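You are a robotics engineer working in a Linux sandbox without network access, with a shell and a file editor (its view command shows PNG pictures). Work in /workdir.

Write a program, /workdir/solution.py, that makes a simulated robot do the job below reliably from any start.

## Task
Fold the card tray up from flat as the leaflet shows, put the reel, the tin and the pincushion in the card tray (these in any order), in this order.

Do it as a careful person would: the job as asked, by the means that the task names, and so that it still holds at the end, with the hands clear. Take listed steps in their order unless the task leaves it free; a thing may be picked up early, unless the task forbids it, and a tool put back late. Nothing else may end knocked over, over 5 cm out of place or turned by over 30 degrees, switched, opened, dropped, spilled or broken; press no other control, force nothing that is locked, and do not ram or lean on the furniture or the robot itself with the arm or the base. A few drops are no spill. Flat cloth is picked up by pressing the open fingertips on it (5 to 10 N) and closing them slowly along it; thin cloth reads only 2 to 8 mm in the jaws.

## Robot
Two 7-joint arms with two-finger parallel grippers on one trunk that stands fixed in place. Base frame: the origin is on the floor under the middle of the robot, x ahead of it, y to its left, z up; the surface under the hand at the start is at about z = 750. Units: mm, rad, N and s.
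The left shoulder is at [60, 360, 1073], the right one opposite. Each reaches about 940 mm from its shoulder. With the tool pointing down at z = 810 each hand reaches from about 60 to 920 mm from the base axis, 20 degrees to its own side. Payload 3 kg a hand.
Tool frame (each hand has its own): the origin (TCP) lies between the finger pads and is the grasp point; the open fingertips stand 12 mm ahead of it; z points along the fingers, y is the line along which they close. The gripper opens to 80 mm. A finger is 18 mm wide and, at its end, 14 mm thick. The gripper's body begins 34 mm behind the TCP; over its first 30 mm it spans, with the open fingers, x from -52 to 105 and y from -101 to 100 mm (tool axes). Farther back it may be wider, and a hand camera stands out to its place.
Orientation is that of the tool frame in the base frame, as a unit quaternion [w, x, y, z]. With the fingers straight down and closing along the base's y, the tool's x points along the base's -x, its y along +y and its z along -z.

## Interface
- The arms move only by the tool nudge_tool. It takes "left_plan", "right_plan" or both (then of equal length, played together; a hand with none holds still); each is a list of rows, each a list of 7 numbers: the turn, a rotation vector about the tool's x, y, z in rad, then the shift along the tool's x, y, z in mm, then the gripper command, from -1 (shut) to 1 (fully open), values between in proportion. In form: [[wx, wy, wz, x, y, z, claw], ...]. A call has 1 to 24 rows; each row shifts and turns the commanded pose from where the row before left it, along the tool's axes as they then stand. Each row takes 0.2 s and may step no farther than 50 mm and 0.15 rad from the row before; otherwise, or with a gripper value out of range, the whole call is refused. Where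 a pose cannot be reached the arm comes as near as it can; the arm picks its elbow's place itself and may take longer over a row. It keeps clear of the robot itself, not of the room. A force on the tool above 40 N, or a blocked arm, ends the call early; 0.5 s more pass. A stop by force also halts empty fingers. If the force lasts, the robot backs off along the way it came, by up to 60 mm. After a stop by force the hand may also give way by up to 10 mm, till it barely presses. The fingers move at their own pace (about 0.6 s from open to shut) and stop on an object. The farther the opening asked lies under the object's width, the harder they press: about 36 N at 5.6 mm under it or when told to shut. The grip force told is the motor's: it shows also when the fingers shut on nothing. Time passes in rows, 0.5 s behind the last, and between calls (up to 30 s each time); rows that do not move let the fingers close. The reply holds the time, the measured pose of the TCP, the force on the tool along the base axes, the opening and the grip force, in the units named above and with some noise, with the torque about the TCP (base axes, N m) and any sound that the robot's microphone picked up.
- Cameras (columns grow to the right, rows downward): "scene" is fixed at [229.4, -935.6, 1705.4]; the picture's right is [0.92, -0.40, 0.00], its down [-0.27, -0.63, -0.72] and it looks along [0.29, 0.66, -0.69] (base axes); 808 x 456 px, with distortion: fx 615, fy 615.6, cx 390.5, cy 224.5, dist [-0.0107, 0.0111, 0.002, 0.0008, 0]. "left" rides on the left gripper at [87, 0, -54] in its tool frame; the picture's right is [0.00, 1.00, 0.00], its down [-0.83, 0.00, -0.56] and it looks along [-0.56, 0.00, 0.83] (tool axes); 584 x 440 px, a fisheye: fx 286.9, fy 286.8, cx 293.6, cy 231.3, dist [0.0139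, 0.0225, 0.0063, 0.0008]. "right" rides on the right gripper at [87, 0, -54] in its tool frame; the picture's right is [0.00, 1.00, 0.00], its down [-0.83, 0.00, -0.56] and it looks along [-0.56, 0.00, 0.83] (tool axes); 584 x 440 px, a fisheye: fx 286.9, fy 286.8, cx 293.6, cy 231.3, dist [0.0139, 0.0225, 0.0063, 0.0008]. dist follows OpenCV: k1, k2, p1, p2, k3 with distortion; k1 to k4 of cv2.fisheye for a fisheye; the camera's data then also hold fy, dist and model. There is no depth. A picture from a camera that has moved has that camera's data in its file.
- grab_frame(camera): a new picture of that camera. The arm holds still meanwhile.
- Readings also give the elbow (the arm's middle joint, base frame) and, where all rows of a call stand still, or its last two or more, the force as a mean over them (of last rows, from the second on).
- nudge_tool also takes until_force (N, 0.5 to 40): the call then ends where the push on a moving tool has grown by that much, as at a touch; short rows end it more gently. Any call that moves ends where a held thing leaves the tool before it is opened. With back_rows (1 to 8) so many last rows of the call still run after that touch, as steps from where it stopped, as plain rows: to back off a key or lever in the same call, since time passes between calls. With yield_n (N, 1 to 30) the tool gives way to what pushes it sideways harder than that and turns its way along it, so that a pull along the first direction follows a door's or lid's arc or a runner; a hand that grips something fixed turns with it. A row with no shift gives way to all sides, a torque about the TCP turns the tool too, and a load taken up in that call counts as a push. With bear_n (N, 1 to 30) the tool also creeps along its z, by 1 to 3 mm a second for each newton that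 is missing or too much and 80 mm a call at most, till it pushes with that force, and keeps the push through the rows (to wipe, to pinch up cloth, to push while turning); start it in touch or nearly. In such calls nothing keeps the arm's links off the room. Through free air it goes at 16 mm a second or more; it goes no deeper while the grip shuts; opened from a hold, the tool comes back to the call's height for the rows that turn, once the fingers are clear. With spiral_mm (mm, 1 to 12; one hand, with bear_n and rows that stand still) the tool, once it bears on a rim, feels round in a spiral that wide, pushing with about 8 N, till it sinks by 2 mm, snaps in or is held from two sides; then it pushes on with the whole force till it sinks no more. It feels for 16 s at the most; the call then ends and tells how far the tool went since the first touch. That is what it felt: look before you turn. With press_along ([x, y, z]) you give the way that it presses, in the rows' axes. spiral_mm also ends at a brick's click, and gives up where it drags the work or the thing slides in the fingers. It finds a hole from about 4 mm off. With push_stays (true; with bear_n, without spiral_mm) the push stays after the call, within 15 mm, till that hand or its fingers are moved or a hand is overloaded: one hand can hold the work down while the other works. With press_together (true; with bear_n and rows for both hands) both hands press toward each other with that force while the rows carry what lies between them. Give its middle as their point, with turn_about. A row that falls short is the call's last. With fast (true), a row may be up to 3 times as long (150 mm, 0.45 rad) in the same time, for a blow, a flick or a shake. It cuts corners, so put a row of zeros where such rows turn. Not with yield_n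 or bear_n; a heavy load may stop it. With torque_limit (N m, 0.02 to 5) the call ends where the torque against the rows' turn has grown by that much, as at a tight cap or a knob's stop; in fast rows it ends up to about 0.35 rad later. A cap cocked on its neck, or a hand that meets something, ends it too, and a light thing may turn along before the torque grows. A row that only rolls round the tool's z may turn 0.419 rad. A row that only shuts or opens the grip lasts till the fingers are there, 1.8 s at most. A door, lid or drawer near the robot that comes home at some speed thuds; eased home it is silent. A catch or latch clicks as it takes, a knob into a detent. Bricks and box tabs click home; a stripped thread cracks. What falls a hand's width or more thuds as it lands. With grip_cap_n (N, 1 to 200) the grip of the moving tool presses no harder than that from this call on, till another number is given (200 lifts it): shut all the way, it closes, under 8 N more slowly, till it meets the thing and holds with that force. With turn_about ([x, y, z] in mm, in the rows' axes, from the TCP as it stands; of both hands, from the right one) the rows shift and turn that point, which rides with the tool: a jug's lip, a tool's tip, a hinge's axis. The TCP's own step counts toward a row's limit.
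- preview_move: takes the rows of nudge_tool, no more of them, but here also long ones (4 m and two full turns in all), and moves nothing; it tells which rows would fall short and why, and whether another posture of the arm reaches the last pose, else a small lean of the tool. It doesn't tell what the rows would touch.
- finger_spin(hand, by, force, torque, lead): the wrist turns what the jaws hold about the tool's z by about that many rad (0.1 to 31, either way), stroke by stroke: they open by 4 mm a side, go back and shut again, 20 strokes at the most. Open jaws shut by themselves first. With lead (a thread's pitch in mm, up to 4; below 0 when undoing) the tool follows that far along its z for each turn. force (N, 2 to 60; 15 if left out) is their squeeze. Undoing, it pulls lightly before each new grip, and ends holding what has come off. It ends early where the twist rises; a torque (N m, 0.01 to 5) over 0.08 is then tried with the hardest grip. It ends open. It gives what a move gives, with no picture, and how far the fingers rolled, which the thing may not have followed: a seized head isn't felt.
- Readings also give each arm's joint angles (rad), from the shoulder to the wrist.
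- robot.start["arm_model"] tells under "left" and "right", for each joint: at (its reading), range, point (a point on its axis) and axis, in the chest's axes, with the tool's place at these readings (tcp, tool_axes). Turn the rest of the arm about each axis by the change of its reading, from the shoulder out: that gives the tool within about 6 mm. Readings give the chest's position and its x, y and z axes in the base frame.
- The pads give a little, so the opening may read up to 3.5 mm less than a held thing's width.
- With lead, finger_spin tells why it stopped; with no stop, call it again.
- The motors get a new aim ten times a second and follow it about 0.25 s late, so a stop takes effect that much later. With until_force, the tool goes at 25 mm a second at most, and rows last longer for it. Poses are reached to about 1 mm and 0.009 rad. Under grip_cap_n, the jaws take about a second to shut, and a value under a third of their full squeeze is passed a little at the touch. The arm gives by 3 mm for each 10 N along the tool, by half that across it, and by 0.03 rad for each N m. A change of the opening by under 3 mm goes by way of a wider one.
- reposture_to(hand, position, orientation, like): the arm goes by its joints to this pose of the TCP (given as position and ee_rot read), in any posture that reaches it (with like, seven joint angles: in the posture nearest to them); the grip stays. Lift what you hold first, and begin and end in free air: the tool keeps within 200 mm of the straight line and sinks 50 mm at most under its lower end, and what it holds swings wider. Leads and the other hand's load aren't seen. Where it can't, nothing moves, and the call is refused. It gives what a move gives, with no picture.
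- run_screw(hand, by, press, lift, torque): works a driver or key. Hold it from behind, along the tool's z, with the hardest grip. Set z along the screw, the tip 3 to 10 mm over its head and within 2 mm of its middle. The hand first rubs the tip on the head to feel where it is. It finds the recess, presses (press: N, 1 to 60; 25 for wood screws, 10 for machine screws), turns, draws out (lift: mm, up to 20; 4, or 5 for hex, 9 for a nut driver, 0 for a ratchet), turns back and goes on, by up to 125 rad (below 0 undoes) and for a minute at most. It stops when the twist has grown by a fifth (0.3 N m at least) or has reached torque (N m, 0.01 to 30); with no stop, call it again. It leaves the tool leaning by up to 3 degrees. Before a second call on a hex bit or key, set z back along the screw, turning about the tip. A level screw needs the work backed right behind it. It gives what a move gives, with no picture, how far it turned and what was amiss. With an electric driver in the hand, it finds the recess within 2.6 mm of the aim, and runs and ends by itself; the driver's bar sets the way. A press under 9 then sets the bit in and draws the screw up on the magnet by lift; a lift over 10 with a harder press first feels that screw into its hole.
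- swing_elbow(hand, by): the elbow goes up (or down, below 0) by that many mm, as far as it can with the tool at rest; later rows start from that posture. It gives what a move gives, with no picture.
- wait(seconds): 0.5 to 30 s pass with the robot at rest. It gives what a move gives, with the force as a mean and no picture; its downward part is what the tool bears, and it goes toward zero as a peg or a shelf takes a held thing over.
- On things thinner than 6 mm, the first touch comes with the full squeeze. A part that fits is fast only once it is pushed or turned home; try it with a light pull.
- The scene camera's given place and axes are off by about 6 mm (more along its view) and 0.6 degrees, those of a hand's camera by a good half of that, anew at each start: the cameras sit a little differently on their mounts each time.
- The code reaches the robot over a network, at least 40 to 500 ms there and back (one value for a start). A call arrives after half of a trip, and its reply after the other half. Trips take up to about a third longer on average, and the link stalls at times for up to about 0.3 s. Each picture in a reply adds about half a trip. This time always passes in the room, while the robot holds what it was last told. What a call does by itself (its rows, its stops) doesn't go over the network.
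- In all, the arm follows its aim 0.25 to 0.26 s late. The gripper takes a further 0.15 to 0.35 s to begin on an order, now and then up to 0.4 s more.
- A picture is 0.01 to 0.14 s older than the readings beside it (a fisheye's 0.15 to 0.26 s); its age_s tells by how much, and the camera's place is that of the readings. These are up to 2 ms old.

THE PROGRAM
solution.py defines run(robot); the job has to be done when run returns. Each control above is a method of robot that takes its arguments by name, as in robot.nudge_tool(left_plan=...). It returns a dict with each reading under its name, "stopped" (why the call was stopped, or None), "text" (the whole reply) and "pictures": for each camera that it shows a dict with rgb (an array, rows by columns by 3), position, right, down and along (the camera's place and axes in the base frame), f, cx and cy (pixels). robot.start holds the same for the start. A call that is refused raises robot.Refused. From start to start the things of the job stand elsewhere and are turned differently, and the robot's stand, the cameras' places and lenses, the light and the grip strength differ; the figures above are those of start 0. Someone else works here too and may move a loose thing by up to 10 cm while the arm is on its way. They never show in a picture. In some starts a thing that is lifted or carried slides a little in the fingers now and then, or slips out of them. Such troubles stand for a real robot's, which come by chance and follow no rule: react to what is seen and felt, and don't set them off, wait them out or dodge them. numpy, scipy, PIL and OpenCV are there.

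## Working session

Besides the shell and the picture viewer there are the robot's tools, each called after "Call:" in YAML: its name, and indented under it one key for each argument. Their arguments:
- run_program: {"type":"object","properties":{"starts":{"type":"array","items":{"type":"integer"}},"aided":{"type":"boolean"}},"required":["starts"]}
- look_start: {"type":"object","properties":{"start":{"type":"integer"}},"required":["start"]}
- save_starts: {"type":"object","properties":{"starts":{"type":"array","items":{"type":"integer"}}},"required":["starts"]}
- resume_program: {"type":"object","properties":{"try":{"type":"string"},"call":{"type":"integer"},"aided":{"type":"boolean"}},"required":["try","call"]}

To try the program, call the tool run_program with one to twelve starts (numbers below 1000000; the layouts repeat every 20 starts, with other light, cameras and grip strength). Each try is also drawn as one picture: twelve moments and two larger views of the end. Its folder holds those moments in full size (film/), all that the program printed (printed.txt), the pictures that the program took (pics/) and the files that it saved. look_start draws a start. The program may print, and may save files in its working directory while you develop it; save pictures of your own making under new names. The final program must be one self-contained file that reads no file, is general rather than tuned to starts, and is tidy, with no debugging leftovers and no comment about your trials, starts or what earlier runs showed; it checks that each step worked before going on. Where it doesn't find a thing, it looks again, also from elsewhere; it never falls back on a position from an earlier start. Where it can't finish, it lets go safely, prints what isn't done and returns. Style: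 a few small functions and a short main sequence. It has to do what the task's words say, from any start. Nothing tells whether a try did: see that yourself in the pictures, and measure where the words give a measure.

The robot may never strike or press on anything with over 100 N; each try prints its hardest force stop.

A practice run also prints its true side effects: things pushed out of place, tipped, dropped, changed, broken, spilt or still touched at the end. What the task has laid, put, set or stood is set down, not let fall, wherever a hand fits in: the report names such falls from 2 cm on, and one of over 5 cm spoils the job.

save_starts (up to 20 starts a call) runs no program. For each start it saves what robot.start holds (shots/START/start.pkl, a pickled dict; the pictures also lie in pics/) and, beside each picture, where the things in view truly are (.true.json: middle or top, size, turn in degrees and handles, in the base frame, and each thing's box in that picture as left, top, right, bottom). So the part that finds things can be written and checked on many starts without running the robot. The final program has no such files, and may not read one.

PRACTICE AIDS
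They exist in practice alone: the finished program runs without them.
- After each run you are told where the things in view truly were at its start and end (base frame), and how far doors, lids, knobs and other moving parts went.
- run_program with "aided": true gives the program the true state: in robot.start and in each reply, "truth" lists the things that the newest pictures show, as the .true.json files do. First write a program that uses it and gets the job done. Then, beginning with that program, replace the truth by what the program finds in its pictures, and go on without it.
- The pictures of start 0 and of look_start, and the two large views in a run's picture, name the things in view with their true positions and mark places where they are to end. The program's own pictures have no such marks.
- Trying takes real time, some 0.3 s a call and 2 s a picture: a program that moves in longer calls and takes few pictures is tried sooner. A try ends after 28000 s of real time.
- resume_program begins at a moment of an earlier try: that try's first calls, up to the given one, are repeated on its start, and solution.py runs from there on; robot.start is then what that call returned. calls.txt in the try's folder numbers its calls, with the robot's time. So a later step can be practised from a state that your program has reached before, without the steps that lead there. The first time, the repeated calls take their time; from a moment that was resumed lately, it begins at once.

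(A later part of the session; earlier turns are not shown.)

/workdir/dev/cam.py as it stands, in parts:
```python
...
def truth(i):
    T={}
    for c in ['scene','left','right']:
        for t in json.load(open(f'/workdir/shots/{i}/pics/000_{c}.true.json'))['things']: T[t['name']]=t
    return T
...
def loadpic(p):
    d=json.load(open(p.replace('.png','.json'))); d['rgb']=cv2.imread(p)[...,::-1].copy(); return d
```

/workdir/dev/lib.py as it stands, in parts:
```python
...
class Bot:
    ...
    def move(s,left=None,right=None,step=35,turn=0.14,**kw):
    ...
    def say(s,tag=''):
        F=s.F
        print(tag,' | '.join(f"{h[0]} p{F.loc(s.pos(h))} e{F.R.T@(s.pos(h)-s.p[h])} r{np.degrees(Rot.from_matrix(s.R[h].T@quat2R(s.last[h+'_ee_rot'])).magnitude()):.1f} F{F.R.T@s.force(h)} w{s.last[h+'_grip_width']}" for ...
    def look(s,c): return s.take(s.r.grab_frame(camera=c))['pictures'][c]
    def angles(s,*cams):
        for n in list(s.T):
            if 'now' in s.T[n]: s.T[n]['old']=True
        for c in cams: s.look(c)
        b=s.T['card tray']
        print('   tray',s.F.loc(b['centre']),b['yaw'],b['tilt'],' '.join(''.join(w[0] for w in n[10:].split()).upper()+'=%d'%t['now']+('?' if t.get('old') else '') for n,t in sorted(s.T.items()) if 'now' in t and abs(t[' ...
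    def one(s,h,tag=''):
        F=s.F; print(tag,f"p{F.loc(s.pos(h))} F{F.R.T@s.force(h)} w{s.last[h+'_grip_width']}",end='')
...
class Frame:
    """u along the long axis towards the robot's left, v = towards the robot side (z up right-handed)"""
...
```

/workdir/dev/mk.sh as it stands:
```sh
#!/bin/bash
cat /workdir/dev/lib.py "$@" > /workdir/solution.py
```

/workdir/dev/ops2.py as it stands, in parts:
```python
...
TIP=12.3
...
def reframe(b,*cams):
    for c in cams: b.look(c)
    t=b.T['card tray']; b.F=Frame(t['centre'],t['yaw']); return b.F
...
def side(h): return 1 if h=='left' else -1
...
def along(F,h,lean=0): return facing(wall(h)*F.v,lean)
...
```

Call:
resume_program:
  try: "032_start0"
  call: 172
  aided: true

```text
start 0: the program ran to its end; ended at 266 s after 32 calls; force stops 0; side effects: kit tray right front ear is still touched; kit tray right back ear is still touched; picture: runs/033_start0/film.png
truly, at the start (base frame, mm): card tray middle [562.0, -28.0, 751.0], turned 78.0 degrees; reel middle [585.0, -404.0, 774.0], turned -109.0 degrees; card tray inside top [558.0, -28.0, 753.0], turned 78.0 degrees; tin middle [502.0, -370.0, 764.0], turned 116.0 degrees; pincushion middle [598.0, 286.0, 767.0], turned 129.0 degrees; card tray left inner wall middle [521.0, -226.0, 751.0], turned to 0.0 degrees (shut 90.0, open 0.0); card tray right wall top middle [597.0, 138.0, 751.0], turned to 0.0 degrees (shut 90.0, open 0.0); card tray right inner wall middle [603.0, 169.0, 751.0], turned to 0.0 degrees (shut 90.0, open 0.0); card tray right outer wall middle [590.0, 106.0, 751.0], turned to 0.0 degrees (shut 90.0, open 0.0); card tray right back ear middle [497.0, 123.0, 751.0], turned to 0.0 degrees (shut 90.0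, open 0.0); card tray left wall top middle [528.0, -195.0, 751.0], turned to 0.0 degrees (shut 90.0, open 0.0); card tray left outer wall middle [534.0, -163.0, 751.0], turned to 0.0 degrees (shut 90.0, open 0.0); card tray left front ear middle [627.0, -179.0, 751.0], turned to 0.0 degrees (shut 90.0, open 0.0); card tray right front ear middle [682.0, 84.0, 751.0], turned to 0.0 degrees (shut 90.0, open 0.0); card tray left back ear middle [443.0, -141.0, 751.0], turned to 0.0 degrees (shut 90.0, open 0.0); card tray back wall middle [468.0, -9.0, 751.0], turned to 0.0 degrees (shut 90.0, open 0.0)
truly, at the end (base frame, mm): card tray middle [515.0, -36.0, 755.0], turned 126.0 degrees; reel middle [585.0, -404.0, 774.0], turned -109.0 degrees; card tray inside top [511.0, -38.0, 757.0], turned 126.0 degrees; tin middle [502.0, -370.0, 764.0], turned 116.0 degrees; pincushion middle [598.0, 286.0, 767.0], turned 129.0 degrees; card tray right front ear middle [481.0, 75.0, 781.0], turned to 82.9 degrees (shut 90.0, open 0.0); card tray right back ear middle [420.0, 29.0, 781.0], turned to 86.7 degrees (shut 90.0, open 0.0); card tray left inner wall middle [585.0, -134.0, 827.0], turned to 75.5 degrees (shut 90.0, open 0.0); card tray right outer wall middle [434.0, 75.0, 752.0], turned to 2.3 degrees (shut 90.0, open 0.0); card tray left wall top middle [599.0, -153.0, 809.0], turned to 19.4 degrees (shut 90.0, open 0.0); card tray right wall top middle [415.0, 101.0, 752.0], turned to 0.3 degrees (shut 90.0, open 0.0); card tray left front ear middle [608.0, -99.0, 788.0], turned to 86.2 degrees (shut 90.0, open 0.0); card tray left back ear middle [546.0, -145.0, 788.0], turned to 84.7 degrees (shut 90.0, open 0.0); card tray left outer wall middle [588.0,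 -138.0, 782.0], turned to 51.2 degrees (shut 90.0, open 0.0); card tray right inner wall middle [396.0, 127.0, 752.0], turned to 0.2 degrees (shut 90.0, open 0.0); card tray front wall middle [569.0, 5.0, 784.0], turned to 86.9 degrees (shut 90.0, open 0.0)
truly, parts that move: card tray left inner wall turns from 90 (shut) to 0 (open) degrees: 0 at the start, 0 to 134.1 on the way, 75.5 at the end; card tray right wall top turns from 90 (shut) to 0 (open) degrees: 0 at the start, 0 to 0.3 on the way, 0.3 at the end; card tray right inner wall turns from 90 (shut) to 0 (open) degrees: 0 at the start, 0 to 0.2 on the way, 0.2 at the end; card tray right outer wall turns from 90 (shut) to 0 (open) degrees: 0 at the start, 0 to 2.3 on the way, 2.3 at the end; card tray right back ear turns from 90 (shut) to 0 (open) degrees: 0 at the start, 0 to 89.2 on the way, 86.7 at the end; card tray left wall top turns from 90 (shut) to 0 (open) degrees: 0 at the start, 0 to 42.1 on the way, 19.4 at the end; card tray left outer wall turns from 90 (shut) to 0 (open) degrees: 0 at the start, 0 to 90.5 on the way, 51.2 at the end; card tray left front ear turns from 90 (shut) to 0 (open) degrees: 0 at the start, 0 to 90.1 on the way, 86.2 at the end
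on ears p[105.7  -2.7  74. ] F[ 1.3 -2.3  5.4] w80.0   tray [0. 0. 1.] 126.0 0 BW=74? FW=80 LBE=91 LFE=89 LIW=58 LOW=89 LWT=22
w70 p[105.7  -2.3  73. ] F[ 0.8 -1.8  4.8] w69.5 p[105.2  -2.5  72.6] F[-0.1 -2.   8.7] w69.2   tray [0. 0. 1.] 126.0 0 BW=74? FW=80 LBE=90 LFE=89 LIW=58 LOW=89 LWT=21
w60 p[105.7  -2.3  71.2] F[ 0.8 -0.6  8.4] w59.9 p[105.7  -2.3  71.2] F[ 0.2 -1.1  9.1] w59.9   tray [0. 0. 1.] 126.0 0 BW=74? FW=83 LBE=89 LFE=89 LIW=58 LOW=90 LWT=21
w50 p[106.   -2.1  69.7] F[ 0.5 -0.3  9.3] w49.7 p[105.7  -2.3  69.6] F[ 2.8  0.8 11.5] w48.9   tray [0. 0. 1.] 126.0 0 BW=74? FW=85 LBE=89 LFE=89 LIW=58 LOW=90 LWT=21
100 p[-96.2   0.5  62.1] F[-2.2 -0.6  1. ] w41.1   tray [0. 0. 1.] 126.0 0 BW=85 FW=85? LBE=90 LFE=90 LIW=80 LOW=90 LWT=21
125 p[-96.7   1.1  54.3] F[-1.7 -0.3  1.8] w33.0   tray [0. 0. 1.] 126.0 0 BW=85 FW=85? LBE=90 LFE=90 LIW=105 LOW=90 LWT=20
150 p[-100.5   -0.    46.2] F[ 0.4 -0.9  0.4] w22.2   tray [0. 0. 2.] 126.0 0 BW=85? FW=85 LBE=89 LFE=89 LIW=131 LOW=89 LWT=19
168 p[-103.3    0.1   45.6] F[-2.9  0.8  0.3] w16.3   tray [-1.6  1.2  2. ] 126.0 0 BW=85? FW=86 LBE=90 LFE=90 LIW=133 LOW=90 LWT=26
shut p[-103.    -0.2   45.6] F[ 2.1  1.2 -1. ] w16.0   tray [-1.6  1.2  1. ] 126.0 0 BW=85? FW=86 LBE=90 LFE=90 LIW=131 LOW=90 LWT=30
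down p[-104.1   -1.6   40. ] F[ 0.5 -0.9  8.7] w14.1   tray [-1.6  1.2  1. ] 126.0 0 BW=85 FW=86 LBE=90 LFE=90 LIW=127 LOW=90 LWT=42
open p[-104.    -1.6   40.4] F[ 2.5 -0.8  1.1] w24.7   tray [-1.6  1.2  1. ] 126.0 0 BW=85 FW=86 LBE=89 LFE=89 LIW=125 LOW=89 LWT=34
   tray [-4.4  0.7  5. ] 126.0 2 BW=86? FW=86 LBE=84 LFE=86 LIW=75 LOW=51 LWT=19
```

```bash
cd /workdir; sed -n 186,205p runs/033_start0/calls.txt | tr '\n' ';'; cat > dev/e9.py <<'E'
def run(robot):
    b=Bot(robot); b.F=Frame((512,-31),126); F=reframe(b,'right')
    h='right'; b.show=lambda n:'right' not in n
    b.say('start')
    def go(tag,*w,**k):
        for i in range(4):
            r=b.move(**{h:list(w)+H*2},**k)
            if 'left the tool' not in (r['stopped'] or ''): break
        b.one(h,tag); b.angles(h)
        if r['stopped']: raise SystemExit
    go('shut20',(F(side(h)*104.5,0,32+TIP),along(F,h),0),grip_cap_n=20)
    go('shut',(None,None,0),grip_cap_n=200)
    for n in (8,16,24):
        go(f'bear{n}',*H*4,bear_n=n)
    go('open',(None,None,30),grip_cap_n=200)
E
dev/mk.sh dev/ops2.py dev/e9.py
```

```text
186 248.6 s nudge_tool;187 248.8 s grab_frame;188 249.0 s grab_frame;189 251.0 s nudge_tool;190 251.2 s grab_frame;191 253.3 s nudge_tool;192 253.5 s grab_frame;193 255.7 s nudge_tool;194 255.8 s grab_frame;195 257.2 s nudge_tool;196 257.3 s grab_frame;197 258.6 s nudge_tool;198 258.8 s grab_frame;199 261.2 s nudge_tool;200 261.4 s grab_frame;201 263.6 s nudge_tool;202 263.7 s grab_frame;203 265.6 s nudge_tool;204 265.7 s grab_frame;
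```

Call:
resume_program:
  try: "033_start0"
  call: 196
  aided: true

```text
start 0: the program ran to its end; ended at 269 s after 13 calls; force stops 0; side effects: kit tray right front ear is still touched; kit tray right back ear is still touched; kit tray left inner is still touched; picture: runs/034_start0/film.png
truly, at the start (base frame, mm): card tray middle [562.0, -28.0, 751.0], turned 78.0 degrees; reel middle [585.0, -404.0, 774.0], turned -109.0 degrees; card tray inside top [558.0, -28.0, 753.0], turned 78.0 degrees; tin middle [502.0, -370.0, 764.0], turned 116.0 degrees; pincushion middle [598.0, 286.0, 767.0], turned 129.0 degrees; card tray left inner wall middle [521.0, -226.0, 751.0], turned to 0.0 degrees (shut 90.0, open 0.0); card tray right wall top middle [597.0, 138.0, 751.0], turned to 0.0 degrees (shut 90.0, open 0.0); card tray right inner wall middle [603.0, 169.0, 751.0], turned to 0.0 degrees (shut 90.0, open 0.0); card tray right outer wall middle [590.0, 106.0, 751.0], turned to 0.0 degrees (shut 90.0, open 0.0); card tray right back ear middle [497.0, 123.0, 751.0], turned to 0.0 degrees (shut 90.0, open 0.0); card tray left wall top middle [528.0, -195.0, 751.0], turned to 0.0 degrees (shut 90.0, open 0.0); card tray left outer wall middle [534.0, -163.0, 751.0], turned to 0.0 degrees (shut 90.0, open 0.0); card tray left front ear middle [627.0, -179.0, 751.0], turned to 0.0 degrees (shut 90.0, open 0.0); card tray right front ear middle [682.0, 84.0, 751.0], turned to 0.0 degrees (shut 90.0, open 0.0); card tray left back ear middle [443.0, -141.0, 751.0], turned to 0.0 degrees (shut 90.0, open 0.0); card tray back wall middle [468.0, -9.0, 751.0], turned to 0.0 degrees (shut 90.0, open 0.0)
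truly, at the end (base frame, mm): card tray middle [513.0, -34.0, 751.0], turned 126.0 degrees; reel middle [585.0, -404.0, 774.0], turned -109.0 degrees; card tray inside top [510.0, -37.0, 753.0], turned 126.0 degrees; tin middle [502.0, -370.0, 764.0], turned 116.0 degrees; pincushion middle [598.0, 286.0, 767.0], turned 129.0 degrees; card tray left inner wall middle [568.0, -110.0, 788.0], turned to 113.0 degrees (shut 90.0, open 0.0); card tray left outer wall middle [577.0, -122.0, 781.0], turned to 88.8 degrees (shut 90.0, open 0.0); card tray left wall top middle [576.0, -121.0, 812.0], turned to 46.0 degrees (shut 90.0, open 0.0); card tray left front ear middle [606.0, -97.0, 781.0], turned to 89.5 degrees (shut 90.0, open 0.0); card tray left back ear middle [544.0, -142.0, 781.0], turned to 89.5 degrees (shut 90.0, open 0.0); card tray right front ear middle [481.0, 77.0, 781.0], turned to 82.6 degrees (shut 90.0, open 0.0); card tray right back ear middle [419.0, 30.0, 781.0], turned to 86.4 degrees (shut 90.0, open 0.0); card tray right outer wall middle [433.0, 77.0, 752.0], turned to 0.2 degrees (shut 90.0, open 0.0); card tray right wall top middle [414.0, 103.0, 752.0], turned to 0.3 degrees (shut 90.0, open 0.0); card tray right inner wall middle [395.0, 129.0, 752.0], turned to 0.2 degrees (shut 90.0, open 0.0); card tray front wall middle [569.0, 6.0, 781.0], turned to 86.4 degrees (shut 90.0, open 0.0)
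truly, parts that move: card tray left inner wall turns from 90 (shut) to 0 (open) degrees: 0 at the start, 0 to 134.1 on the way, 113 at the end; card tray right wall top turns from 90 (shut) to 0 (open) degrees: 0 at the start, 0 to 0.3 on the way, 0.3 at the end; card tray right inner wall turns from 90 (shut) to 0 (open) degrees: 0 at the start, 0 to 0.2 on the way, 0.2 at the end; card tray right outer wall turns from 90 (shut) to 0 (open) degrees: 0 at the start, 0 to 0.2 on the way, 0.2 at the end; card tray right back ear turns from 90 (shut) to 0 (open) degrees: 0 at the start, 0 to 89.2 on the way, 86.4 at the end; card tray left wall top turns from 90 (shut) to 0 (open) degrees: 0 at the start, 0 to 59.1 on the way, 46 at the end; card tray left outer wall turns from 90 (shut) to 0 (open) degrees: 0 at the start, 0 to 90.6 on the way, 88.8 at the end; card tray left front ear turns from 90 (shut) to 0 (open) degrees: 0 at the start, 0 to 90.1 on the way, 89.5 at the end
start l p[106.3  -2.8  69.4] e[0. 0. 0.] r0.0 F[ 0.1 -0.8 12. ] w49.1 | r p[-101.8   -1.1   45.9] e[0. 0. 0.] r0.0 F[-3.2  1.4 -0.2] w16.1
shut20 p[-102.4   -0.3   45. ] F[ 3.2 -1.4 -0.5] w14.0   tray [0. 0. 1.] 126.0 0 FW=86 LBE=90 LFE=90 LIW=130 LOW=90 LWT=36
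shut p[-104.2   -0.2   45. ] F[ 0.3 -2.   2.2] w10.5   tray [0. 0. 1.] 126.0 0 FW=86 LBE=90 LFE=90 LIW=126 LOW=90 LWT=47
bear8 p[-105.2   -0.4   44.5] F[-2.3  1.2  8.8] w8.6   tray [0. 0. 1.] 126.0 0 FW=86 LBE=90 LFE=90 LIW=122 LOW=90 LWT=57
bear16 p[-105.2   -0.4   44.3] F[-2.1  3.7 16.3] w8.6   tray [0. 0. 1.] 126.0 0 FW=86 LBE=90 LFE=90 LIW=121 LOW=90 LWT=58
bear24 p[-105.2   -0.6   44.2] F[-1.1  7.2 24.4] w8.7   tray [0. 0. 1.] 126.0 0 FW=86 LBE=90 LFE=90 LIW=120 LOW=90 LWT=59
open p[-105.2   -0.7   44. ] F[ 1.6 -1.2  1.2] w29.6   tray [0. 0. 1.] 126.0 0 FW=86 LBE=89 LFE=89 LIW=113 LOW=88 LWT=46
```

```bash
cd /workdir; python3 - <<'E'
s=open('dev/e9.py').read()
s=s[:s.index("    go('shut20'")]+"""    go('deep',(F(side(h)*101,0,24+TIP),along(F,h),20),step=4)
    go('deep',(F(side(h)*101,0,18+TIP),along(F,h),20),step=2)
    for n in (8,15): go(f'bear{n}',*H*4,bear_n=n)
    go('shut',(b.p[h]+F.u*side(h)*3.5,None,0))
    go('ease',(None,None,13))
    go('bear',*H*4,bear_n=20)
    go('shut',(None,None,0))
    go('open',(None,None,30))
"""
open('dev/e9.py','w').write(s)
E
dev/mk.sh dev/ops2.py dev/e9.py
```

```text
(no output)
```

Call:
resume_program:
  try: "033_start0"
  call: 194
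  aided: true

```text
start 0: the program ran to its end; ended at 260 s after 5 calls; force stops 1, the hardest at 40 N; side effects: kit tray right front ear is still touched; kit tray right back ear is still touched; kit tray left side is still touched; kit tray left inner is still touched; picture: runs/035_start0/film.png
truly, at the start (base frame, mm): card tray middle [562.0, -28.0, 751.0], turned 78.0 degrees; reel middle [585.0, -404.0, 774.0], turned -109.0 degrees; card tray inside top [558.0, -28.0, 753.0], turned 78.0 degrees; tin middle [502.0, -370.0, 764.0], turned 116.0 degrees; pincushion middle [598.0, 286.0, 767.0], turned 129.0 degrees; card tray left inner wall middle [521.0, -226.0, 751.0], turned to 0.0 degrees (shut 90.0, open 0.0); card tray right wall top middle [597.0, 138.0, 751.0], turned to 0.0 degrees (shut 90.0, open 0.0); card tray right inner wall middle [603.0, 169.0, 751.0], turned to 0.0 degrees (shut 90.0, open 0.0); card tray right outer wall middle [590.0, 106.0, 751.0], turned to 0.0 degrees (shut 90.0, open 0.0); card tray right back ear middle [497.0, 123.0, 751.0], turned to 0.0 degrees (shut 90.0, open 0.0); card tray left wall top middle [528.0, -195.0, 751.0], turned to 0.0 degrees (shut 90.0, open 0.0); card tray left outer wall middle [534.0, -163.0, 751.0], turned to 0.0 degrees (shut 90.0, open 0.0); card tray left front ear middle [627.0, -179.0, 751.0], turned to 0.0 degrees (shut 90.0, open 0.0); card tray right front ear middle [682.0, 84.0, 751.0], turned to 0.0 degrees (shut 90.0, open 0.0); card tray left back ear middle [443.0, -141.0, 751.0], turned to 0.0 degrees (shut 90.0, open 0.0); card tray back wall middle [468.0, -9.0, 751.0], turned to 0.0 degrees (shut 90.0, open 0.0)
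truly, at the end (base frame, mm): card tray middle [512.0, -32.0, 751.0], turned 126.0 degrees; reel middle [585.0, -404.0, 774.0], turned -109.0 degrees; card tray inside top [509.0, -35.0, 753.0], turned 126.0 degrees; tin middle [502.0, -370.0, 764.0], turned 116.0 degrees; pincushion middle [598.0, 286.0, 767.0], turned 129.0 degrees; card tray left inner wall middle [568.0, -110.0, 788.0], turned to 129.4 degrees (shut 90.0, open 0.0); card tray left outer wall middle [576.0, -120.0, 781.0], turned to 90.2 degrees (shut 90.0, open 0.0); card tray left wall top middle [575.0, -118.0, 813.0], turned to 32.3 degrees (shut 90.0, open 0.0); card tray left front ear middle [605.0, -95.0, 781.0], turned to 89.8 degrees (shut 90.0, open 0.0); card tray left back ear middle [543.0, -140.0, 781.0], turned to 89.8 degrees (shut 90.0, open 0.0); card tray right front ear middle [480.0, 78.0, 781.0], turned to 83.5 degrees (shut 90.0, open 0.0); card tray right back ear middle [418.0, 31.0, 781.0], turned to 86.6 degrees (shut 90.0, open 0.0); card tray right outer wall middle [432.0, 79.0, 752.0], turned to 0.1 degrees (shut 90.0, open 0.0); card tray right wall top middle [413.0, 105.0, 752.0], turned to 0.3 degrees (shut 90.0, open 0.0); card tray right inner wall middle [394.0, 131.0, 752.0], turned to 0.2 degrees (shut 90.0, open 0.0); card tray front wall middle [568.0, 8.0, 781.0], turned to 86.3 degrees (shut 90.0, open 0.0)
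truly, parts that move: card tray left inner wall turns from 90 (shut) to 0 (open) degrees: 0 at the start, 0 to 131.8 on the way, 129.4 at the end; card tray right wall top turns from 90 (shut) to 0 (open) degrees: 0 at the start, 0 to 0.3 on the way, 0.3 at the end; card tray right inner wall turns from 90 (shut) to 0 (open) degrees: 0 at the start, 0 to 0.2 on the way, 0.2 at the end; card tray right outer wall turns from 90 (shut) to 0 (open) degrees: 0 at the start, 0 to 0.2 on the way, 0.1 at the end; card tray right back ear turns from 90 (shut) to 0 (open) degrees: 0 at the start, 0 to 89.4 on the way, 86.6 at the end; card tray left wall top turns from 90 (shut) to 0 (open) degrees: 0 at the start, 0 to 39.5 on the way, 32.3 at the end; card tray left outer wall turns from 90 (shut) to 0 (open) degrees: 0 at the start, 0 to 90.5 on the way, 90.2 at the end; card tray left front ear turns from 90 (shut) to 0 (open) degrees: 0 at the start, 0 to 90.1 on the way, 89.8 at the end
start l p[104.3  -2.6  69.6] e[0. 0. 0.] r0.0 F[ 1.3 -1.2 13. ] w49.1 | r p[-101.    -0.8   46.7] e[0. 0. 0.] r0.0 F[-2.  -1.2 -0.3] w22.2
deep p[-101.4   -0.1   38.1] F[-3.5 -0.3  0.7] w16.1   tray [0. 0. 2.] 126.0 0 BW=86 FW=86 LBE=90 LFE=90 LIW=130 LOW=90 LWT=35
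  stopped: stopped in row 3 (left hand): the force on the tool passed its limit at 40 N (the readings
deep p[-100.6   -0.6   36.3] F[-0.5  0.5  0.4] w14.9   tray [0. 0. 1.] 126.0 0 BW=86 FW=86 LBE=89 LFE=89 LIW=129 LOW=90 LWT=32
```

```bash
cd /workdir; ls runs/035_start0/film; python3 -c "
import cv2,glob,numpy as np
f=sorted(glob.glob('runs/035_start0/film/*.png'))[-1]
a=cv2.imread(f); print(a.shape)
g=cv2.imread(sorted(glob.glob('runs/035_start0/pics/*_right.png'))[-1])
a=cv2.resize(a,None,fx=440/a.shape[0],fy=440/a.shape[0])
cv2.imwrite('pics/v.png',np.hstack([a,g]))"; tail -6 runs/035_start0/calls.txt
```

```text
00_234s.png
01_234s.png
02_246s.png
03_246s.png
04_246s.png
05_246s.png
06_260s.png
07_260s.png
08_260s.png
09_260s.png
10_260s.png
11_260s.png
(400, 640, 3)
194 255.8 s grab_frame
195 256.0 s grab_frame
196 258.6 s nudge_tool
197 258.7 s grab_frame
198 259.9 s nudge_tool
199 260.1 s grab_frame
```

View /workdir/pics/v.png

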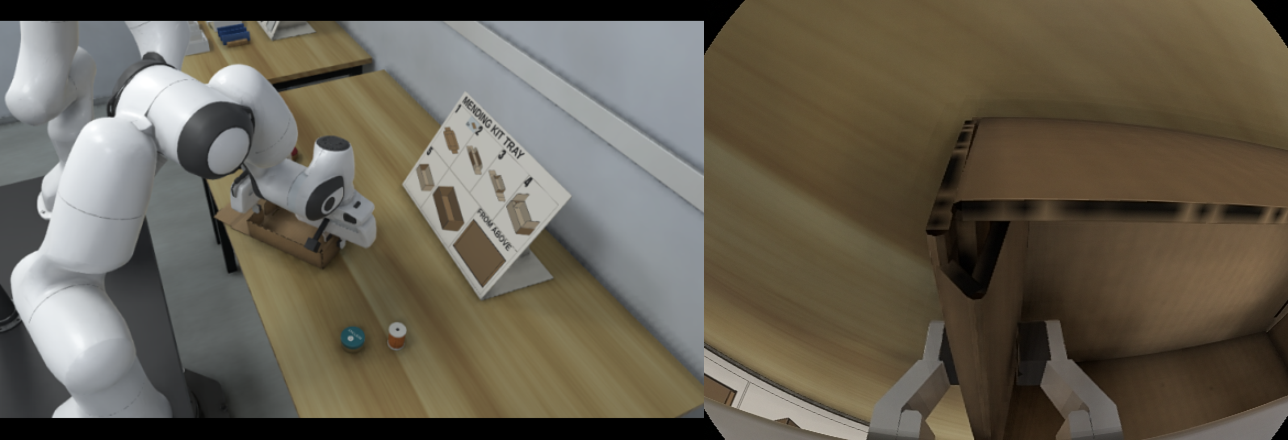

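```bash
cd /workdir; cat > dev/e9.py <<'E'
def run(robot):
    b=Bot(robot); b.F=Frame((512,-31),126); F=reframe(b,'right')
    h='right'; b.show=lambda n:'right' not in n
    b.say('start')
    def go(tag,*w,**k):
        for i in range(4):
            r=b.move(**{h:list(w)+H*2},**k)
            if 'left the tool' not in (r['stopped'] or ''): break
        b.say(tag); b.angles(h)
        if r['stopped']: print(r['text'][:600]); raise SystemExit
    b.move(left=H*4,bear_n=8,push_stays=True)
    go('open',(None,None,20))
    go('deep',(F(side(h)*101,0,19+TIP),along(F,h),20),step=2)
    for n in (8,15): go(f'bear{n}',*H*4,bear_n=n)
    go('shut',(b.p[h]+F.u*side(h)*3.5,None,0))
    go('ease',(None,None,13))
    go('bear',*H*4,bear_n=20)
    go('shut',(None,None,0))
    go('open',(None,None,30))
E
dev/mk.sh dev/ops2.py dev/e9.py
```

```text
(no output)
```

Call:
resume_program:
  try: "035_start0"
  call: 199
  aided: true

```text
start 0: the program ran to its end; ended at 280 s after 20 calls; force stops 1, the hardest at 40 N; side effects: kit tray right front ear is still touched; kit tray right back ear is still touched; kit tray left inner is still touched; kit tray left roll is still touched; picture: runs/036_start0/film.png
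truly, at the start (base frame, mm): card tray middle [562.0, -28.0, 751.0], turned 78.0 degrees; reel middle [585.0, -404.0, 774.0], turned -109.0 degrees; card tray inside top [558.0, -28.0, 753.0], turned 78.0 degrees; tin middle [502.0, -370.0, 764.0], turned 116.0 degrees; pincushion middle [598.0, 286.0, 767.0], turned 129.0 degrees; card tray left inner wall middle [521.0, -226.0, 751.0], turned to 0.0 degrees (shut 90.0, open 0.0); card tray right wall top middle [597.0, 138.0, 751.0], turned to 0.0 degrees (shut 90.0, open 0.0); card tray right inner wall middle [603.0, 169.0, 751.0], turned to 0.0 degrees (shut 90.0, open 0.0); card tray right outer wall middle [590.0, 106.0, 751.0], turned to 0.0 degrees (shut 90.0, open 0.0); card tray right back ear middle [497.0, 123.0, 751.0], turned to 0.0 degrees (shut 90.0, open 0.0); card tray left wall top middle [528.0, -195.0, 751.0], turned to 0.0 degrees (shut 90.0, open 0.0); card tray left outer wall middle [534.0, -163.0, 751.0], turned to 0.0 degrees (shut 90.0, open 0.0); card tray left front ear middle [627.0, -179.0, 751.0], turned to 0.0 degrees (shut 90.0, open 0.0); card tray right front ear middle [682.0, 84.0, 751.0], turned to 0.0 degrees (shut 90.0, open 0.0); card tray left back ear middle [443.0, -141.0, 751.0], turned to 0.0 degrees (shut 90.0, open 0.0); card tray back wall middle [468.0, -9.0, 751.0], turned to 0.0 degrees (shut 90.0, open 0.0)
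truly, at the end (base frame, mm): card tray middle [514.0, -32.0, 751.0], turned 126.0 degrees; reel middle [585.0, -404.0, 774.0], turned -109.0 degrees; card tray inside top [511.0, -35.0, 753.0], turned 126.0 degrees; tin middle [502.0, -370.0, 764.0], turned 116.0 degrees; pincushion middle [598.0, 286.0, 767.0], turned 129.0 degrees; card tray left outer wall middle [578.0, -120.0, 781.0], turned to 89.2 degrees (shut 90.0, open 0.0); card tray left inner wall middle [570.0, -110.0, 786.0], turned to 108.7 degrees (shut 90.0, open 0.0); card tray left wall top middle [576.0, -118.0, 811.0], turned to 57.3 degrees (shut 90.0, open 0.0); card tray left front ear middle [607.0, -95.0, 781.0], turned to 89.5 degrees (shut 90.0, open 0.0); card tray left back ear middle [545.0, -140.0, 781.0], turned to 89.5 degrees (shut 90.0, open 0.0); card tray right front ear middle [481.0, 78.0, 781.0], turned to 83.2 degrees (shut 90.0, open 0.0); card tray right back ear middle [420.0, 32.0, 781.0], turned to 84.7 degrees (shut 90.0, open 0.0); card tray right outer wall middle [433.0, 79.0, 752.0], turned to 0.4 degrees (shut 90.0, open 0.0); card tray right wall top middle [414.0, 105.0, 752.0], turned to 0.3 degrees (shut 90.0, open 0.0); card tray right inner wall middle [395.0, 131.0, 752.0], turned to 0.2 degrees (shut 90.0, open 0.0); card tray front wall middle [569.0, 8.0, 781.0], turned to 86.9 degrees (shut 90.0, open 0.0)
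truly, parts that move: card tray left inner wall turns from 90 (shut) to 0 (open) degrees: 0 at the start, 0 to 131.7 on the way, 108.7 at the end; card tray right wall top turns from 90 (shut) to 0 (open) degrees: 0 at the start, 0 to 0.3 on the way, 0.3 at the end; card tray right inner wall turns from 90 (shut) to 0 (open) degrees: 0 at the start, 0 to 0.2 on the way, 0.2 at the end; card tray right outer wall turns from 90 (shut) to 0 (open) degrees: 0 at the start, 0 to 0.4 on the way, 0.4 at the end; card tray right back ear turns from 90 (shut) to 0 (open) degrees: 0 at the start, 0 to 89.4 on the way, 84.7 at the end; card tray left wall top turns from 90 (shut) to 0 (open) degrees: 0 at the start, 0 to 69.6 on the way, 57.3 at the end; card tray left outer wall turns from 90 (shut) to 0 (open) degrees: 0 at the start, 0 to 90.6 on the way, 89.2 at the end; card tray left front ear turns from 90 (shut) to 0 (open) degrees: 0 at the start, 0 to 90 on the way, 89.5 at the end
start l p[104.5  -2.6  69.6] e[0. 0. 0.] r0.0 F[0.5 0.1 1.3] w49.9 | r p[-100.    -0.8   36.4] e[0. 0. 0.] r0.0 F[-0.9  0.4  0.4] w20.0
open l p[103.9  -2.7  69.3] e[-0.1 -0.   0. ] r0.2 F[2.7 1.1 8.3] w49.6 | r p[-100.    -0.9   36.4] e[-0.1 -0.1  0. ] r0.0 F[-0.   0.6  0.2] w20.0
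   tray [0. 0. 1.] 126.0 0 BW=86 FW=86 LBE=89 LFE=89 LIW=129 LOW=90 LWT=31
deep l p[103.8  -2.7  69.3] e[-0.1 -0.1  0. ] r0.3 F[ 1.4 -0.1  8.3] w49.4 | r p[-99.7   0.5  31.8] e[1.3 0.5 0.5] r0.2 F[ 2.2 -1.6  4.1] w20.6
   tray [0. 0. 1.] 126.0 0 BW=86 FW=86 LBE=90 LFE=90 LIW=130 LOW=90 LWT=32
bear8 l p[103.7  -2.8  69.3] e[-0.1 -0.   0. ] r0.3 F[0.5 0.5 7.6] w49.4 | r p[-99.8   0.4  31.7] e[1.2 0.4 2.4] r0.4 F[2.7 0.3 7.9] w20.2
   tray [0. 0. 1.] 126.0 0 BW=86 FW=86 LBE=90 LFE=90 LIW=130 LOW=90 LWT=32
bear15 l p[103.7  -2.8  69.3] e[0. 0. 0.] r0.3 F[-0.   1.1  8.3] w49.4 | r p[-99.9   0.3  31.5] e[1.1 0.3 4.5] r0.6 F[ 2.5  4.7 15.1] w20.2
   tray [0. 0. 1.] 126.0 0 BW=86 FW=86 LBE=90 LFE=90 LIW=130 LOW=90 LWT=33
shut l p[103.6  -2.8  69.3] e[-0.1 -0.1  0. ] r0.3 F[0.1 0.6 7.5] w49.5 | r p[-105.5   -0.5   30.6] e[-1.  -0.5  3.6] r0.4 F[-1.3  1.2 11.7] w10.7
   tray [-1.4 -0.2  1. ] 126.0 0 BW=86 FW=86 LBE=90 LFE=90 LIW=125 LOW=90 LWT=51
ease l p[103.5  -2.9  69.2] e[-0.1 -0.  -0.1] r0.2 F[ 0.3 -0.1  8.6] w49.2 | r p[-104.6   -0.7   30.7] e[-0.1 -0.7  3.7] r0.5 F[2.5 0.7 0.9] w12.9
   tray [-1.4 -0.2  1. ] 126.0 0 BW=86 FW=86 LBE=90 LFE=90 LIW=122 LOW=90 LWT=51
bear l p[103.4  -2.8  69.2] e[-0.1  0.1  0. ] r0.2 F[ 0.9 -0.9  8.7] w49.2 | r p[-104.8   -1.6   29.7] e[-0.3 -1.6  5.2] r0.7 F[ 3.7  5.  17.2] w13.3
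   tray [-2. -1.  1.] 126.0 0 BW=86 FW=86 LBE=89 LFE=89 LIW=112 LOW=89 LWT=61
shut l p[103.3  -2.6  69.1] e[-0.1  0.2 -0.1] r0.3 F[0.7 0.7 7.8] w49.5 | r p[-106.3   -1.9   29.2] e[-1.8 -1.9  4.7] r0.5 F[ 1.8  5.6 20.9] w9.1
   tray [-1.2 -1.6  1. ] 126.0 0 BW=86 FW=86 LBE=89 LFE=89 LIW=110 LOW=90 LWT=69
open l p[103.2  -2.8  69. ] e[-0.1 -0.2 -0.1] r0.2 F[0.2 1.8 8.9] w49.4 | r p[-106.4   -1.7   30.2] e[0. 0. 0.] r0.0 F[ 0.2 -0.3  2. ] w30.1
   tray [-1.2 -1.6  1. ] 126.0 0 BW=86 FW=86 LBE=89 LFE=89 LIW=108 LOW=89 LWT=57
```

```bash
cd /workdir; python3 - <<'E'
import sys; sys.path.insert(0,'dev')
from cam import *
T=truth(0)
for n in T:
    if 'left' in n or n=='card tray': print(n,{k:v for k,v in T[n].items() if k not in('name','box')})
pic=loadpic('runs/028_start0/pics/166_left.png')
import glob
print([ (f,json.load(open(f))['position']) for f in sorted(glob.glob('runs/028_start0/pics/*right.json'))[:5]])
E
sed -n 200,220p runs/036_start0/calls.txt | tr '\n' ';'
cat > dev/e9.py <<'E'
def run(robot):
    b=Bot(robot); b.F=Frame((512,-31),126); F=reframe(b,'right')
    h='right'; b.show=lambda n:'right' not in n
    b.say('start')
    def go(tag,*w,**k):
        for i in range(4):
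            r=b.move(**{h:list(w)+H*2},**k)
            if 'left the tool' not in (r['stopped'] or ''): break
        b.one(h,tag); b.look(h); print([b.T['card tray '+n]['now'] for n in ('left outer wall','left wall top','left inner wall','front wall','back wall')],r.get('sound'))
        if r['stopped']: print(r['text'][:600]); raise SystemExit
    go('ease',(None,None,13))
    for n in (10,19,27): go(f'bear{n}',*H*4,bear_n=n)
    go('shut',(None,None,0))
    go('bear',*H*4,bear_n=29)
    go('ease',(None,None,12))
    go('bear',*H*4,bear_n=29)
    go('shut',(None,None,0))
    go('open',(None,None,30))
    go('open',(None,None,60))
    print(b.last.keys())
E
dev/mk.sh dev/ops2.py dev/e9.py
```

```text
card tray {'centre': [562.0, -28.0, 751.0], 'size': [216.0, 133.0, 3.0], 'yaw': 78.0, 'tilt': 0, 'foot_top_z': [750.0, 753.0]}
card tray left inner wall {'centre': [521.0, -226.0, 751.0], 'handles': [[517.0, -246.0, 751.0]], 'moves': 'turns', 'axis': [-0.98, 0.2, 0.0], 'pivot': [527.0, -198.0, 751.0], 'now': 0.0, 'shut_open': [90.0, 0.0]}
card tray left wall top {'centre': [528.0, -195.0, 751.0], 'moves': 'turns', 'axis': [-0.98, 0.2, 0.0], 'pivot': [529.0, -191.0, 751.0], 'now': 0.0, 'shut_open': [90.0, 0.0]}
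card tray left outer wall {'centre': [534.0, -163.0, 751.0], 'moves': 'turns', 'axis': [-0.98, 0.2, 0.0], 'pivot': [540.0, -134.0, 751.0], 'now': 0.0, 'shut_open': [90.0, 0.0]}
card tray left front ear {'centre': [627.0, -179.0, 751.0], 'handles': [[618.0, -203.0, 751.0]], 'moves': 'turns', 'axis': [-0.98, 0.2, 0.0], 'pivot': [635.0, -151.0, 751.0], 'now': 0.0, 'shut_open': [90.0, 0.0]}
card tray left back ear {'centre': [443.0, -141.0, 751.0], 'handles': [[442.0, -166.0, 751.0]], 'moves': 'turns', 'axis': [-0.98, 0.2, 0.0], 'pivot': [447.0, -112.0, 751.0], 'now': 0.0, 'shut_open': [90.0, 0.0]}
[('runs/028_start0/pics/165_right.json', [664.3, -237.5, 965.1]), ('runs/028_start0/pics/170_right.json', [664.0, -237.4, 965.3]), ('runs/028_start0/pics/176_right.json', [584.6, -279.5, 816.0]), ('runs/028_start0/pics/178_right.json', [582.2, -275.7, 838.1]), ('runs/028_start0/pics/180_right.json', [575.4, -266.8, 856.0])]
200 260.3 s grab_frame;201 261.8 s nudge_tool;202 263.1 s nudge_tool;203 263.2 s grab_frame;204 264.9 s nudge_tool;205 265.1 s grab_frame;206 267.0 s nudge_tool;207 267.1 s grab_frame;208 269.1 s nudge_tool;209 269.2 s grab_frame;210 270.7 s nudge_tool;211 270.9 s grab_frame;212 273.0 s nudge_tool;213 273.1 s grab_frame;214 275.2 s nudge_tool;215 275.3 s grab_frame;216 277.0 s nudge_tool;217 277.2 s grab_frame;218 279.4 s nudge_tool;219 279.5 s grab_frame;
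```

Call:
resume_program:
  try: "036_start0"
  call: 219
  aided: true

```text
start 0: the program crashed; ended at 282 s after 3 calls; force stops 0; side effects: kit tray right front ear is still touched; kit tray right back ear is still touched; kit tray left inner is still touched; kit tray left roll is still touched; picture: runs/037_start0/film.png
truly, at the start (base frame, mm): card tray middle [562.0, -28.0, 751.0], turned 78.0 degrees; reel middle [585.0, -404.0, 774.0], turned -109.0 degrees; card tray inside top [558.0, -28.0, 753.0], turned 78.0 degrees; tin middle [502.0, -370.0, 764.0], turned 116.0 degrees; pincushion middle [598.0, 286.0, 767.0], turned 129.0 degrees; card tray left inner wall middle [521.0, -226.0, 751.0], turned to 0.0 degrees (shut 90.0, open 0.0); card tray right wall top middle [597.0, 138.0, 751.0], turned to 0.0 degrees (shut 90.0, open 0.0); card tray right inner wall middle [603.0, 169.0, 751.0], turned to 0.0 degrees (shut 90.0, open 0.0); card tray right outer wall middle [590.0, 106.0, 751.0], turned to 0.0 degrees (shut 90.0, open 0.0); card tray right back ear middle [497.0, 123.0, 751.0], turned to 0.0 degrees (shut 90.0, open 0.0); card tray left wall top middle [528.0, -195.0, 751.0], turned to 0.0 degrees (shut 90.0, open 0.0); card tray left outer wall middle [534.0, -163.0, 751.0], turned to 0.0 degrees (shut 90.0, open 0.0); card tray left front ear middle [627.0, -179.0, 751.0], turned to 0.0 degrees (shut 90.0, open 0.0); card tray right front ear middle [682.0, 84.0, 751.0], turned to 0.0 degrees (shut 90.0, open 0.0); card tray left back ear middle [443.0, -141.0, 751.0], turned to 0.0 degrees (shut 90.0, open 0.0); card tray back wall middle [468.0, -9.0, 751.0], turned to 0.0 degrees (shut 90.0, open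 0.0)
truly, at the end (base frame, mm): card tray middle [514.0, -33.0, 751.0], turned 126.0 degrees; reel middle [585.0, -404.0, 774.0], turned -109.0 degrees; card tray inside top [511.0, -35.0, 753.0], turned 126.0 degrees; tin middle [502.0, -370.0, 764.0], turned 116.0 degrees; pincushion middle [598.0, 286.0, 767.0], turned 129.0 degrees; card tray left outer wall middle [578.0, -120.0, 781.0], turned to 90.2 degrees (shut 90.0, open 0.0); card tray left inner wall middle [573.0, -114.0, 785.0], turned to 118.1 degrees (shut 90.0, open 0.0); card tray left wall top middle [576.0, -118.0, 811.0], turned to 57.6 degrees (shut 90.0, open 0.0); card tray left front ear middle [607.0, -95.0, 781.0], turned to 89.8 degrees (shut 90.0, open 0.0); card tray left back ear middle [545.0, -140.0, 781.0], turned to 89.8 degrees (shut 90.0, open 0.0); card tray right front ear middle [481.0, 78.0, 781.0], turned to 83.0 degrees (shut 90.0, open 0.0); card tray right back ear middle [420.0, 32.0, 781.0], turned to 84.5 degrees (shut 90.0, open 0.0); card tray right outer wall middle [433.0, 79.0, 752.0], turned to 0.4 degrees (shut 90.0, open 0.0); card tray right wall top middle [414.0, 105.0, 752.0], turned to 0.3 degrees (shut 90.0, open 0.0); card tray right inner wall middle [395.0, 131.0, 752.0], turned to 0.2 degrees (shut 90.0, open 0.0); card tray front wall middle [569.0, 8.0, 781.0], turned to 86.9 degrees (shut 90.0, open 0.0)
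truly, parts that move: card tray left inner wall turns from 90 (shut) to 0 (open) degrees: 0 at the start, 0 to 130.8 on the way, 118.1 at the end; card tray right wall top turns from 90 (shut) to 0 (open) degrees: 0 at the start, 0 to 0.3 on the way, 0.3 at the end; card tray right inner wall turns from 90 (shut) to 0 (open) degrees: 0 at the start, 0 to 0.2 on the way, 0.2 at the end; card tray right outer wall turns from 90 (shut) to 0 (open) degrees: 0 at the start, 0 to 0.4 on the way, 0.4 at the end; card tray right back ear turns from 90 (shut) to 0 (open) degrees: 0 at the start, 0 to 87.8 on the way, 84.5 at the end; card tray left wall top turns from 90 (shut) to 0 (open) degrees: 0 at the start, 0 to 69.6 on the way, 57.6 at the end; card tray left outer wall turns from 90 (shut) to 0 (open) degrees: 0 at the start, 0 to 90.6 on the way, 90.2 at the end; card tray left front ear turns from 90 (shut) to 0 (open) degrees: 0 at the start, 0 to 90 on the way, 89.8 at the end
start l p[104.4  -1.1  69. ] e[0. 0. 0.] r0.0 F[-0.1  1.3  8.4] w49.5 | r p[-105.3   -0.2   30.4] e[0. 0. 0.] r0.0 F[-0.7 -0.3  2.1] w29.9
ease p[-104.5   -0.2   29.9] F[1.6 1.2 3. ] w13.5Traceback (most recent call last):
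  File "<frozen runpy>", line 203, in _run_module_as_main
  File "<frozen runpy>", line 88, in _run_code
  File "solution.py", line 243, in run
    go('ease',(None,None,13))
    ~~^^^^^^^^^^^^^^^^^^^^^^^
  File "solution.py", line 241, in go
    b.one(h,tag); b.look(h); print([b.T['card tray '+n]['now'] for n in ('left outer wall','left wall top','left inner wall','front wall','back wall')],r.get('sound'))
                                    ~~~^^^^^^^^^^^^^^^^
KeyError: 'card tray back wall'
```

```bash
cd /workdir; sed -i "s/,'back wall')\]/)]/" dev/e9.py; dev/mk.sh dev/ops2.py dev/e9.py; python3 - <<'E'
import sys; sys.path.insert(0,'dev')
from cam import *
a=cv2.imread('runs/028_start0/pics/176_right.png'); b=cv2.imread('runs/030_start0/pics/200_right.png')
import glob
c=cv2.imread(sorted(glob.glob('runs/037_start0/pics/*right.png'))[0])
z=lambda im,x,y,s=200: cv2.resize(im[y:y+s,x:x+s],(500,500),interpolation=cv2.INTER_CUBIC)
cv2.imwrite('pics/v.png',np.hstack([z(a,250,100,280),z(b,300,130),(z(c,180,130,260)*1.6).clip(0,255).astype(np.uint8)]))
E
```

```text
(no output)
```

View /workdir/pics/v.png

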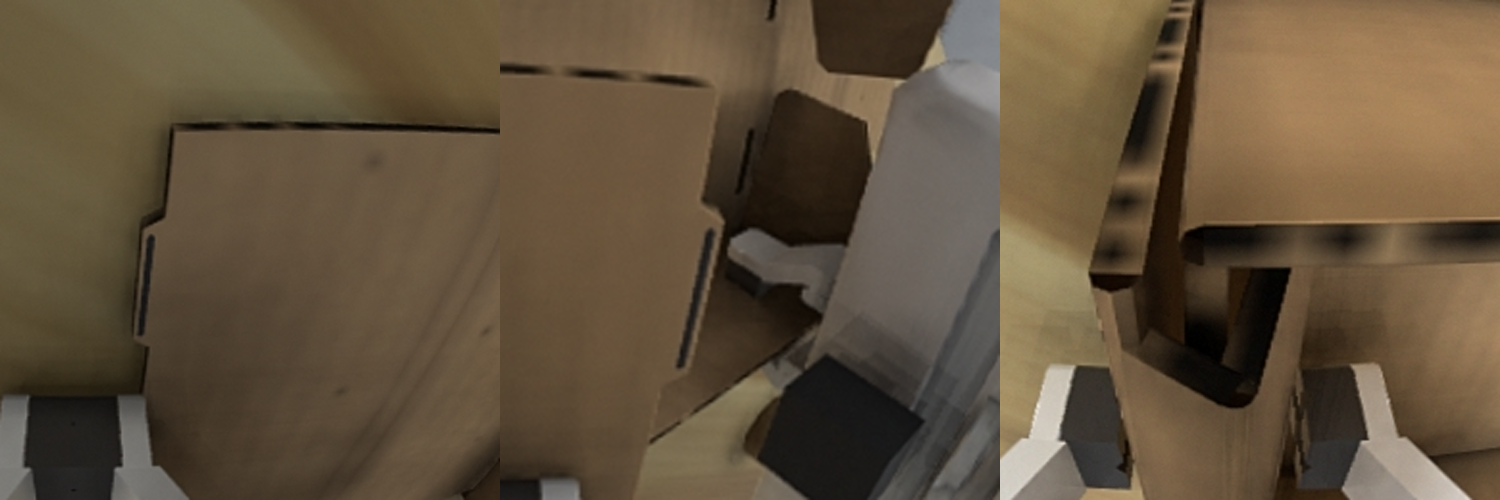

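Call:
resume_program:
  try: "036_start0"
  call: 219
  aided: true

```text
start 0: the program ran to its end; ended at 302 s after 23 calls; force stops 0; side effects: kit tray right front ear is still touched; kit tray right back ear is still touched; kit tray left inner is still touched; kit tray left roll is still touched; picture: runs/038_start0/film.png
truly, at the start (base frame, mm): card tray middle [562.0, -28.0, 751.0], turned 78.0 degrees; reel middle [585.0, -404.0, 774.0], turned -109.0 degrees; card tray inside top [558.0, -28.0, 753.0], turned 78.0 degrees; tin middle [502.0, -370.0, 764.0], turned 116.0 degrees; pincushion middle [598.0, 286.0, 767.0], turned 129.0 degrees; card tray left inner wall middle [521.0, -226.0, 751.0], turned to 0.0 degrees (shut 90.0, open 0.0); card tray right wall top middle [597.0, 138.0, 751.0], turned to 0.0 degrees (shut 90.0, open 0.0); card tray right inner wall middle [603.0, 169.0, 751.0], turned to 0.0 degrees (shut 90.0, open 0.0); card tray right outer wall middle [590.0, 106.0, 751.0], turned to 0.0 degrees (shut 90.0, open 0.0); card tray right back ear middle [497.0, 123.0, 751.0], turned to 0.0 degrees (shut 90.0, open 0.0); card tray left wall top middle [528.0, -195.0, 751.0], turned to 0.0 degrees (shut 90.0, open 0.0); card tray left outer wall middle [534.0, -163.0, 751.0], turned to 0.0 degrees (shut 90.0, open 0.0); card tray left front ear middle [627.0, -179.0, 751.0], turned to 0.0 degrees (shut 90.0, open 0.0); card tray right front ear middle [682.0, 84.0, 751.0], turned to 0.0 degrees (shut 90.0, open 0.0); card tray left back ear middle [443.0, -141.0, 751.0], turned to 0.0 degrees (shut 90.0, open 0.0); card tray back wall middle [468.0, -9.0, 751.0], turned to 0.0 degrees (shut 90.0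, open 0.0)
truly, at the end (base frame, mm): card tray middle [518.0, -31.0, 751.0], turned 127.0 degrees; reel middle [585.0, -404.0, 774.0], turned -109.0 degrees; card tray inside top [514.0, -34.0, 753.0], turned 127.0 degrees; tin middle [502.0, -370.0, 764.0], turned 116.0 degrees; card tray left outer wall middle [582.0, -119.0, 781.0], turned to 89.1 degrees (shut 90.0, open 0.0); card tray left inner wall middle [571.0, -103.0, 788.0], turned to 92.7 degrees (shut 90.0, open 0.0); card tray left wall top middle [581.0, -117.0, 811.0], turned to 58.1 degrees (shut 90.0, open 0.0); card tray left front ear middle [611.0, -93.0, 780.0], turned to 89.5 degrees (shut 90.0, open 0.0); card tray left back ear middle [550.0, -138.0, 781.0], turned to 89.5 degrees (shut 90.0, open 0.0); card tray right back ear middle [423.0, 33.0, 780.0], turned to 84.0 degrees (shut 90.0, open 0.0); card tray right front ear middle [484.0, 77.0, 780.0], turned to 85.9 degrees (shut 90.0, open 0.0); card tray right outer wall middle [436.0, 79.0, 752.0], turned to 0.5 degrees (shut 90.0, open 0.0); card tray right wall top middle [416.0, 105.0, 752.0], turned to 0.3 degrees (shut 90.0, open 0.0); card tray right inner wall middle [397.0, 130.0, 753.0], turned to 0.2 degrees (shut 90.0, open 0.0); card tray front wall middle [572.0, 9.0, 781.0], turned to 87.6 degrees (shut 90.0, open 0.0); card tray back wall middle [463.0, -72.0, 781.0], turned to 87.5 degrees (shut 90.0, open 0.0)
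truly, parts that move: card tray left inner wall turns from 90 (shut) to 0 (open) degrees: 0 at the start, 0 to 118.1 on the way, 92.7 at the end; card tray right wall top turns from 90 (shut) to 0 (open) degrees: 0 at the start, 0 to 0.3 on the way, 0.3 at the end; card tray right inner wall turns from 90 (shut) to 0 (open) degrees: 0 at the start, 0 to 0.2 on the way, 0.2 at the end; card tray right outer wall turns from 90 (shut) to 0 (open) degrees: 0 at the start, 0 to 0.6 on the way, 0.5 at the end; card tray right back ear turns from 90 (shut) to 0 (open) degrees: 0 at the start, 0 to 84.7 on the way, 84 at the end; card tray left wall top turns from 90 (shut) to 0 (open) degrees: 0 at the start, 0 to 71.7 on the way, 58.1 at the end; card tray left outer wall turns from 90 (shut) to 0 (open) degrees: 0 at the start, 0 to 90.2 on the way, 89.1 at the end; card tray left front ear turns from 90 (shut) to 0 (open) degrees: 0 at the start, 0 to 89.8 on the way, 89.5 at the end
start l p[104.3  -1.2  68.8] e[0. 0. 0.] r0.0 F[-0.   2.4  9. ] w49.4 | r p[-105.3   -0.3   30. ] e[0. 0. 0.] r0.0 F[-0.1 -0.8  3.3] w30.2
ease p[-104.8   -0.4   30.2] F[2.6 1.4 3.5] w13.2[90.2, 57.6, 118.1, 86.9] None
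bear10 p[-104.6   -1.1   29.5] F[ 2.5  1.6 10.4] w13.1[89.9, 62.7, 113.1, 86.9] None
bear19 p[-104.7   -1.3   28.6] F[ 2.5  6.5 17.3] w13.1[89.6, 70.5, 105.4, 86.9] None
bear27 p[-104.7   -1.5   28.5] F[ 2.6 10.  26.7] w13.1[89.6, 70.5, 105.4, 86.9] None
shut p[-105.5   -4.    28.8] F[ 0.7  3.1 24.7] w8.9[90.0, 71.5, 108.7, 87.3] None
bear p[-105.5   -4.    28.7] F[ 1.9  4.7 29.2] w8.9[90.0, 71.7, 108.4, 87.3] None
ease p[-106.    -4.7   29.5] F[ 2.4 -0.3  3.4] w12.2[90.0, 66.1, 111.7, 87.5] None
bear p[-105.8   -5.1   28.6] F[ 3.7  9.9 29.6] w12.2[89.8, 70.5, 107.4, 87.5] None
shut p[-106.2   -6.5   28.8] F[ 0.7  4.  27.6] w9.0[90.0, 70.7, 109.4, 87.5] None
open p[-106.8   -7.    29.5] F[-0.4 -0.5  2.9] w30.2[89.0, 63.0, 103.6, 87.6] None
open p[-107.1   -7.1   29.9] F[-1.2  1.   3.3] w60.0[89.1, 58.1, 92.7, 87.6] None
dict_keys(['stopped', 'text', 'clock', 'left_position', 'left_ee_rot', 'left_contact_force', 'left_mean force', 'left_still pressing with', 'left_torque', 'left_grip_width', 'left_finger_force', 'left_joint angles', 'left_elbow', 'right_position', 'right_ee_rot', 'right_contact_force', 'right_mean force', 'right_torque', 'right_grip_width', 'right_finger_force', 'right_joint angles', 'right_elbow', "right joints allow a turn about the tool's z of", 'chest position', 'chest axes', 'stops so far', 'truth', 'pictures'])
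```

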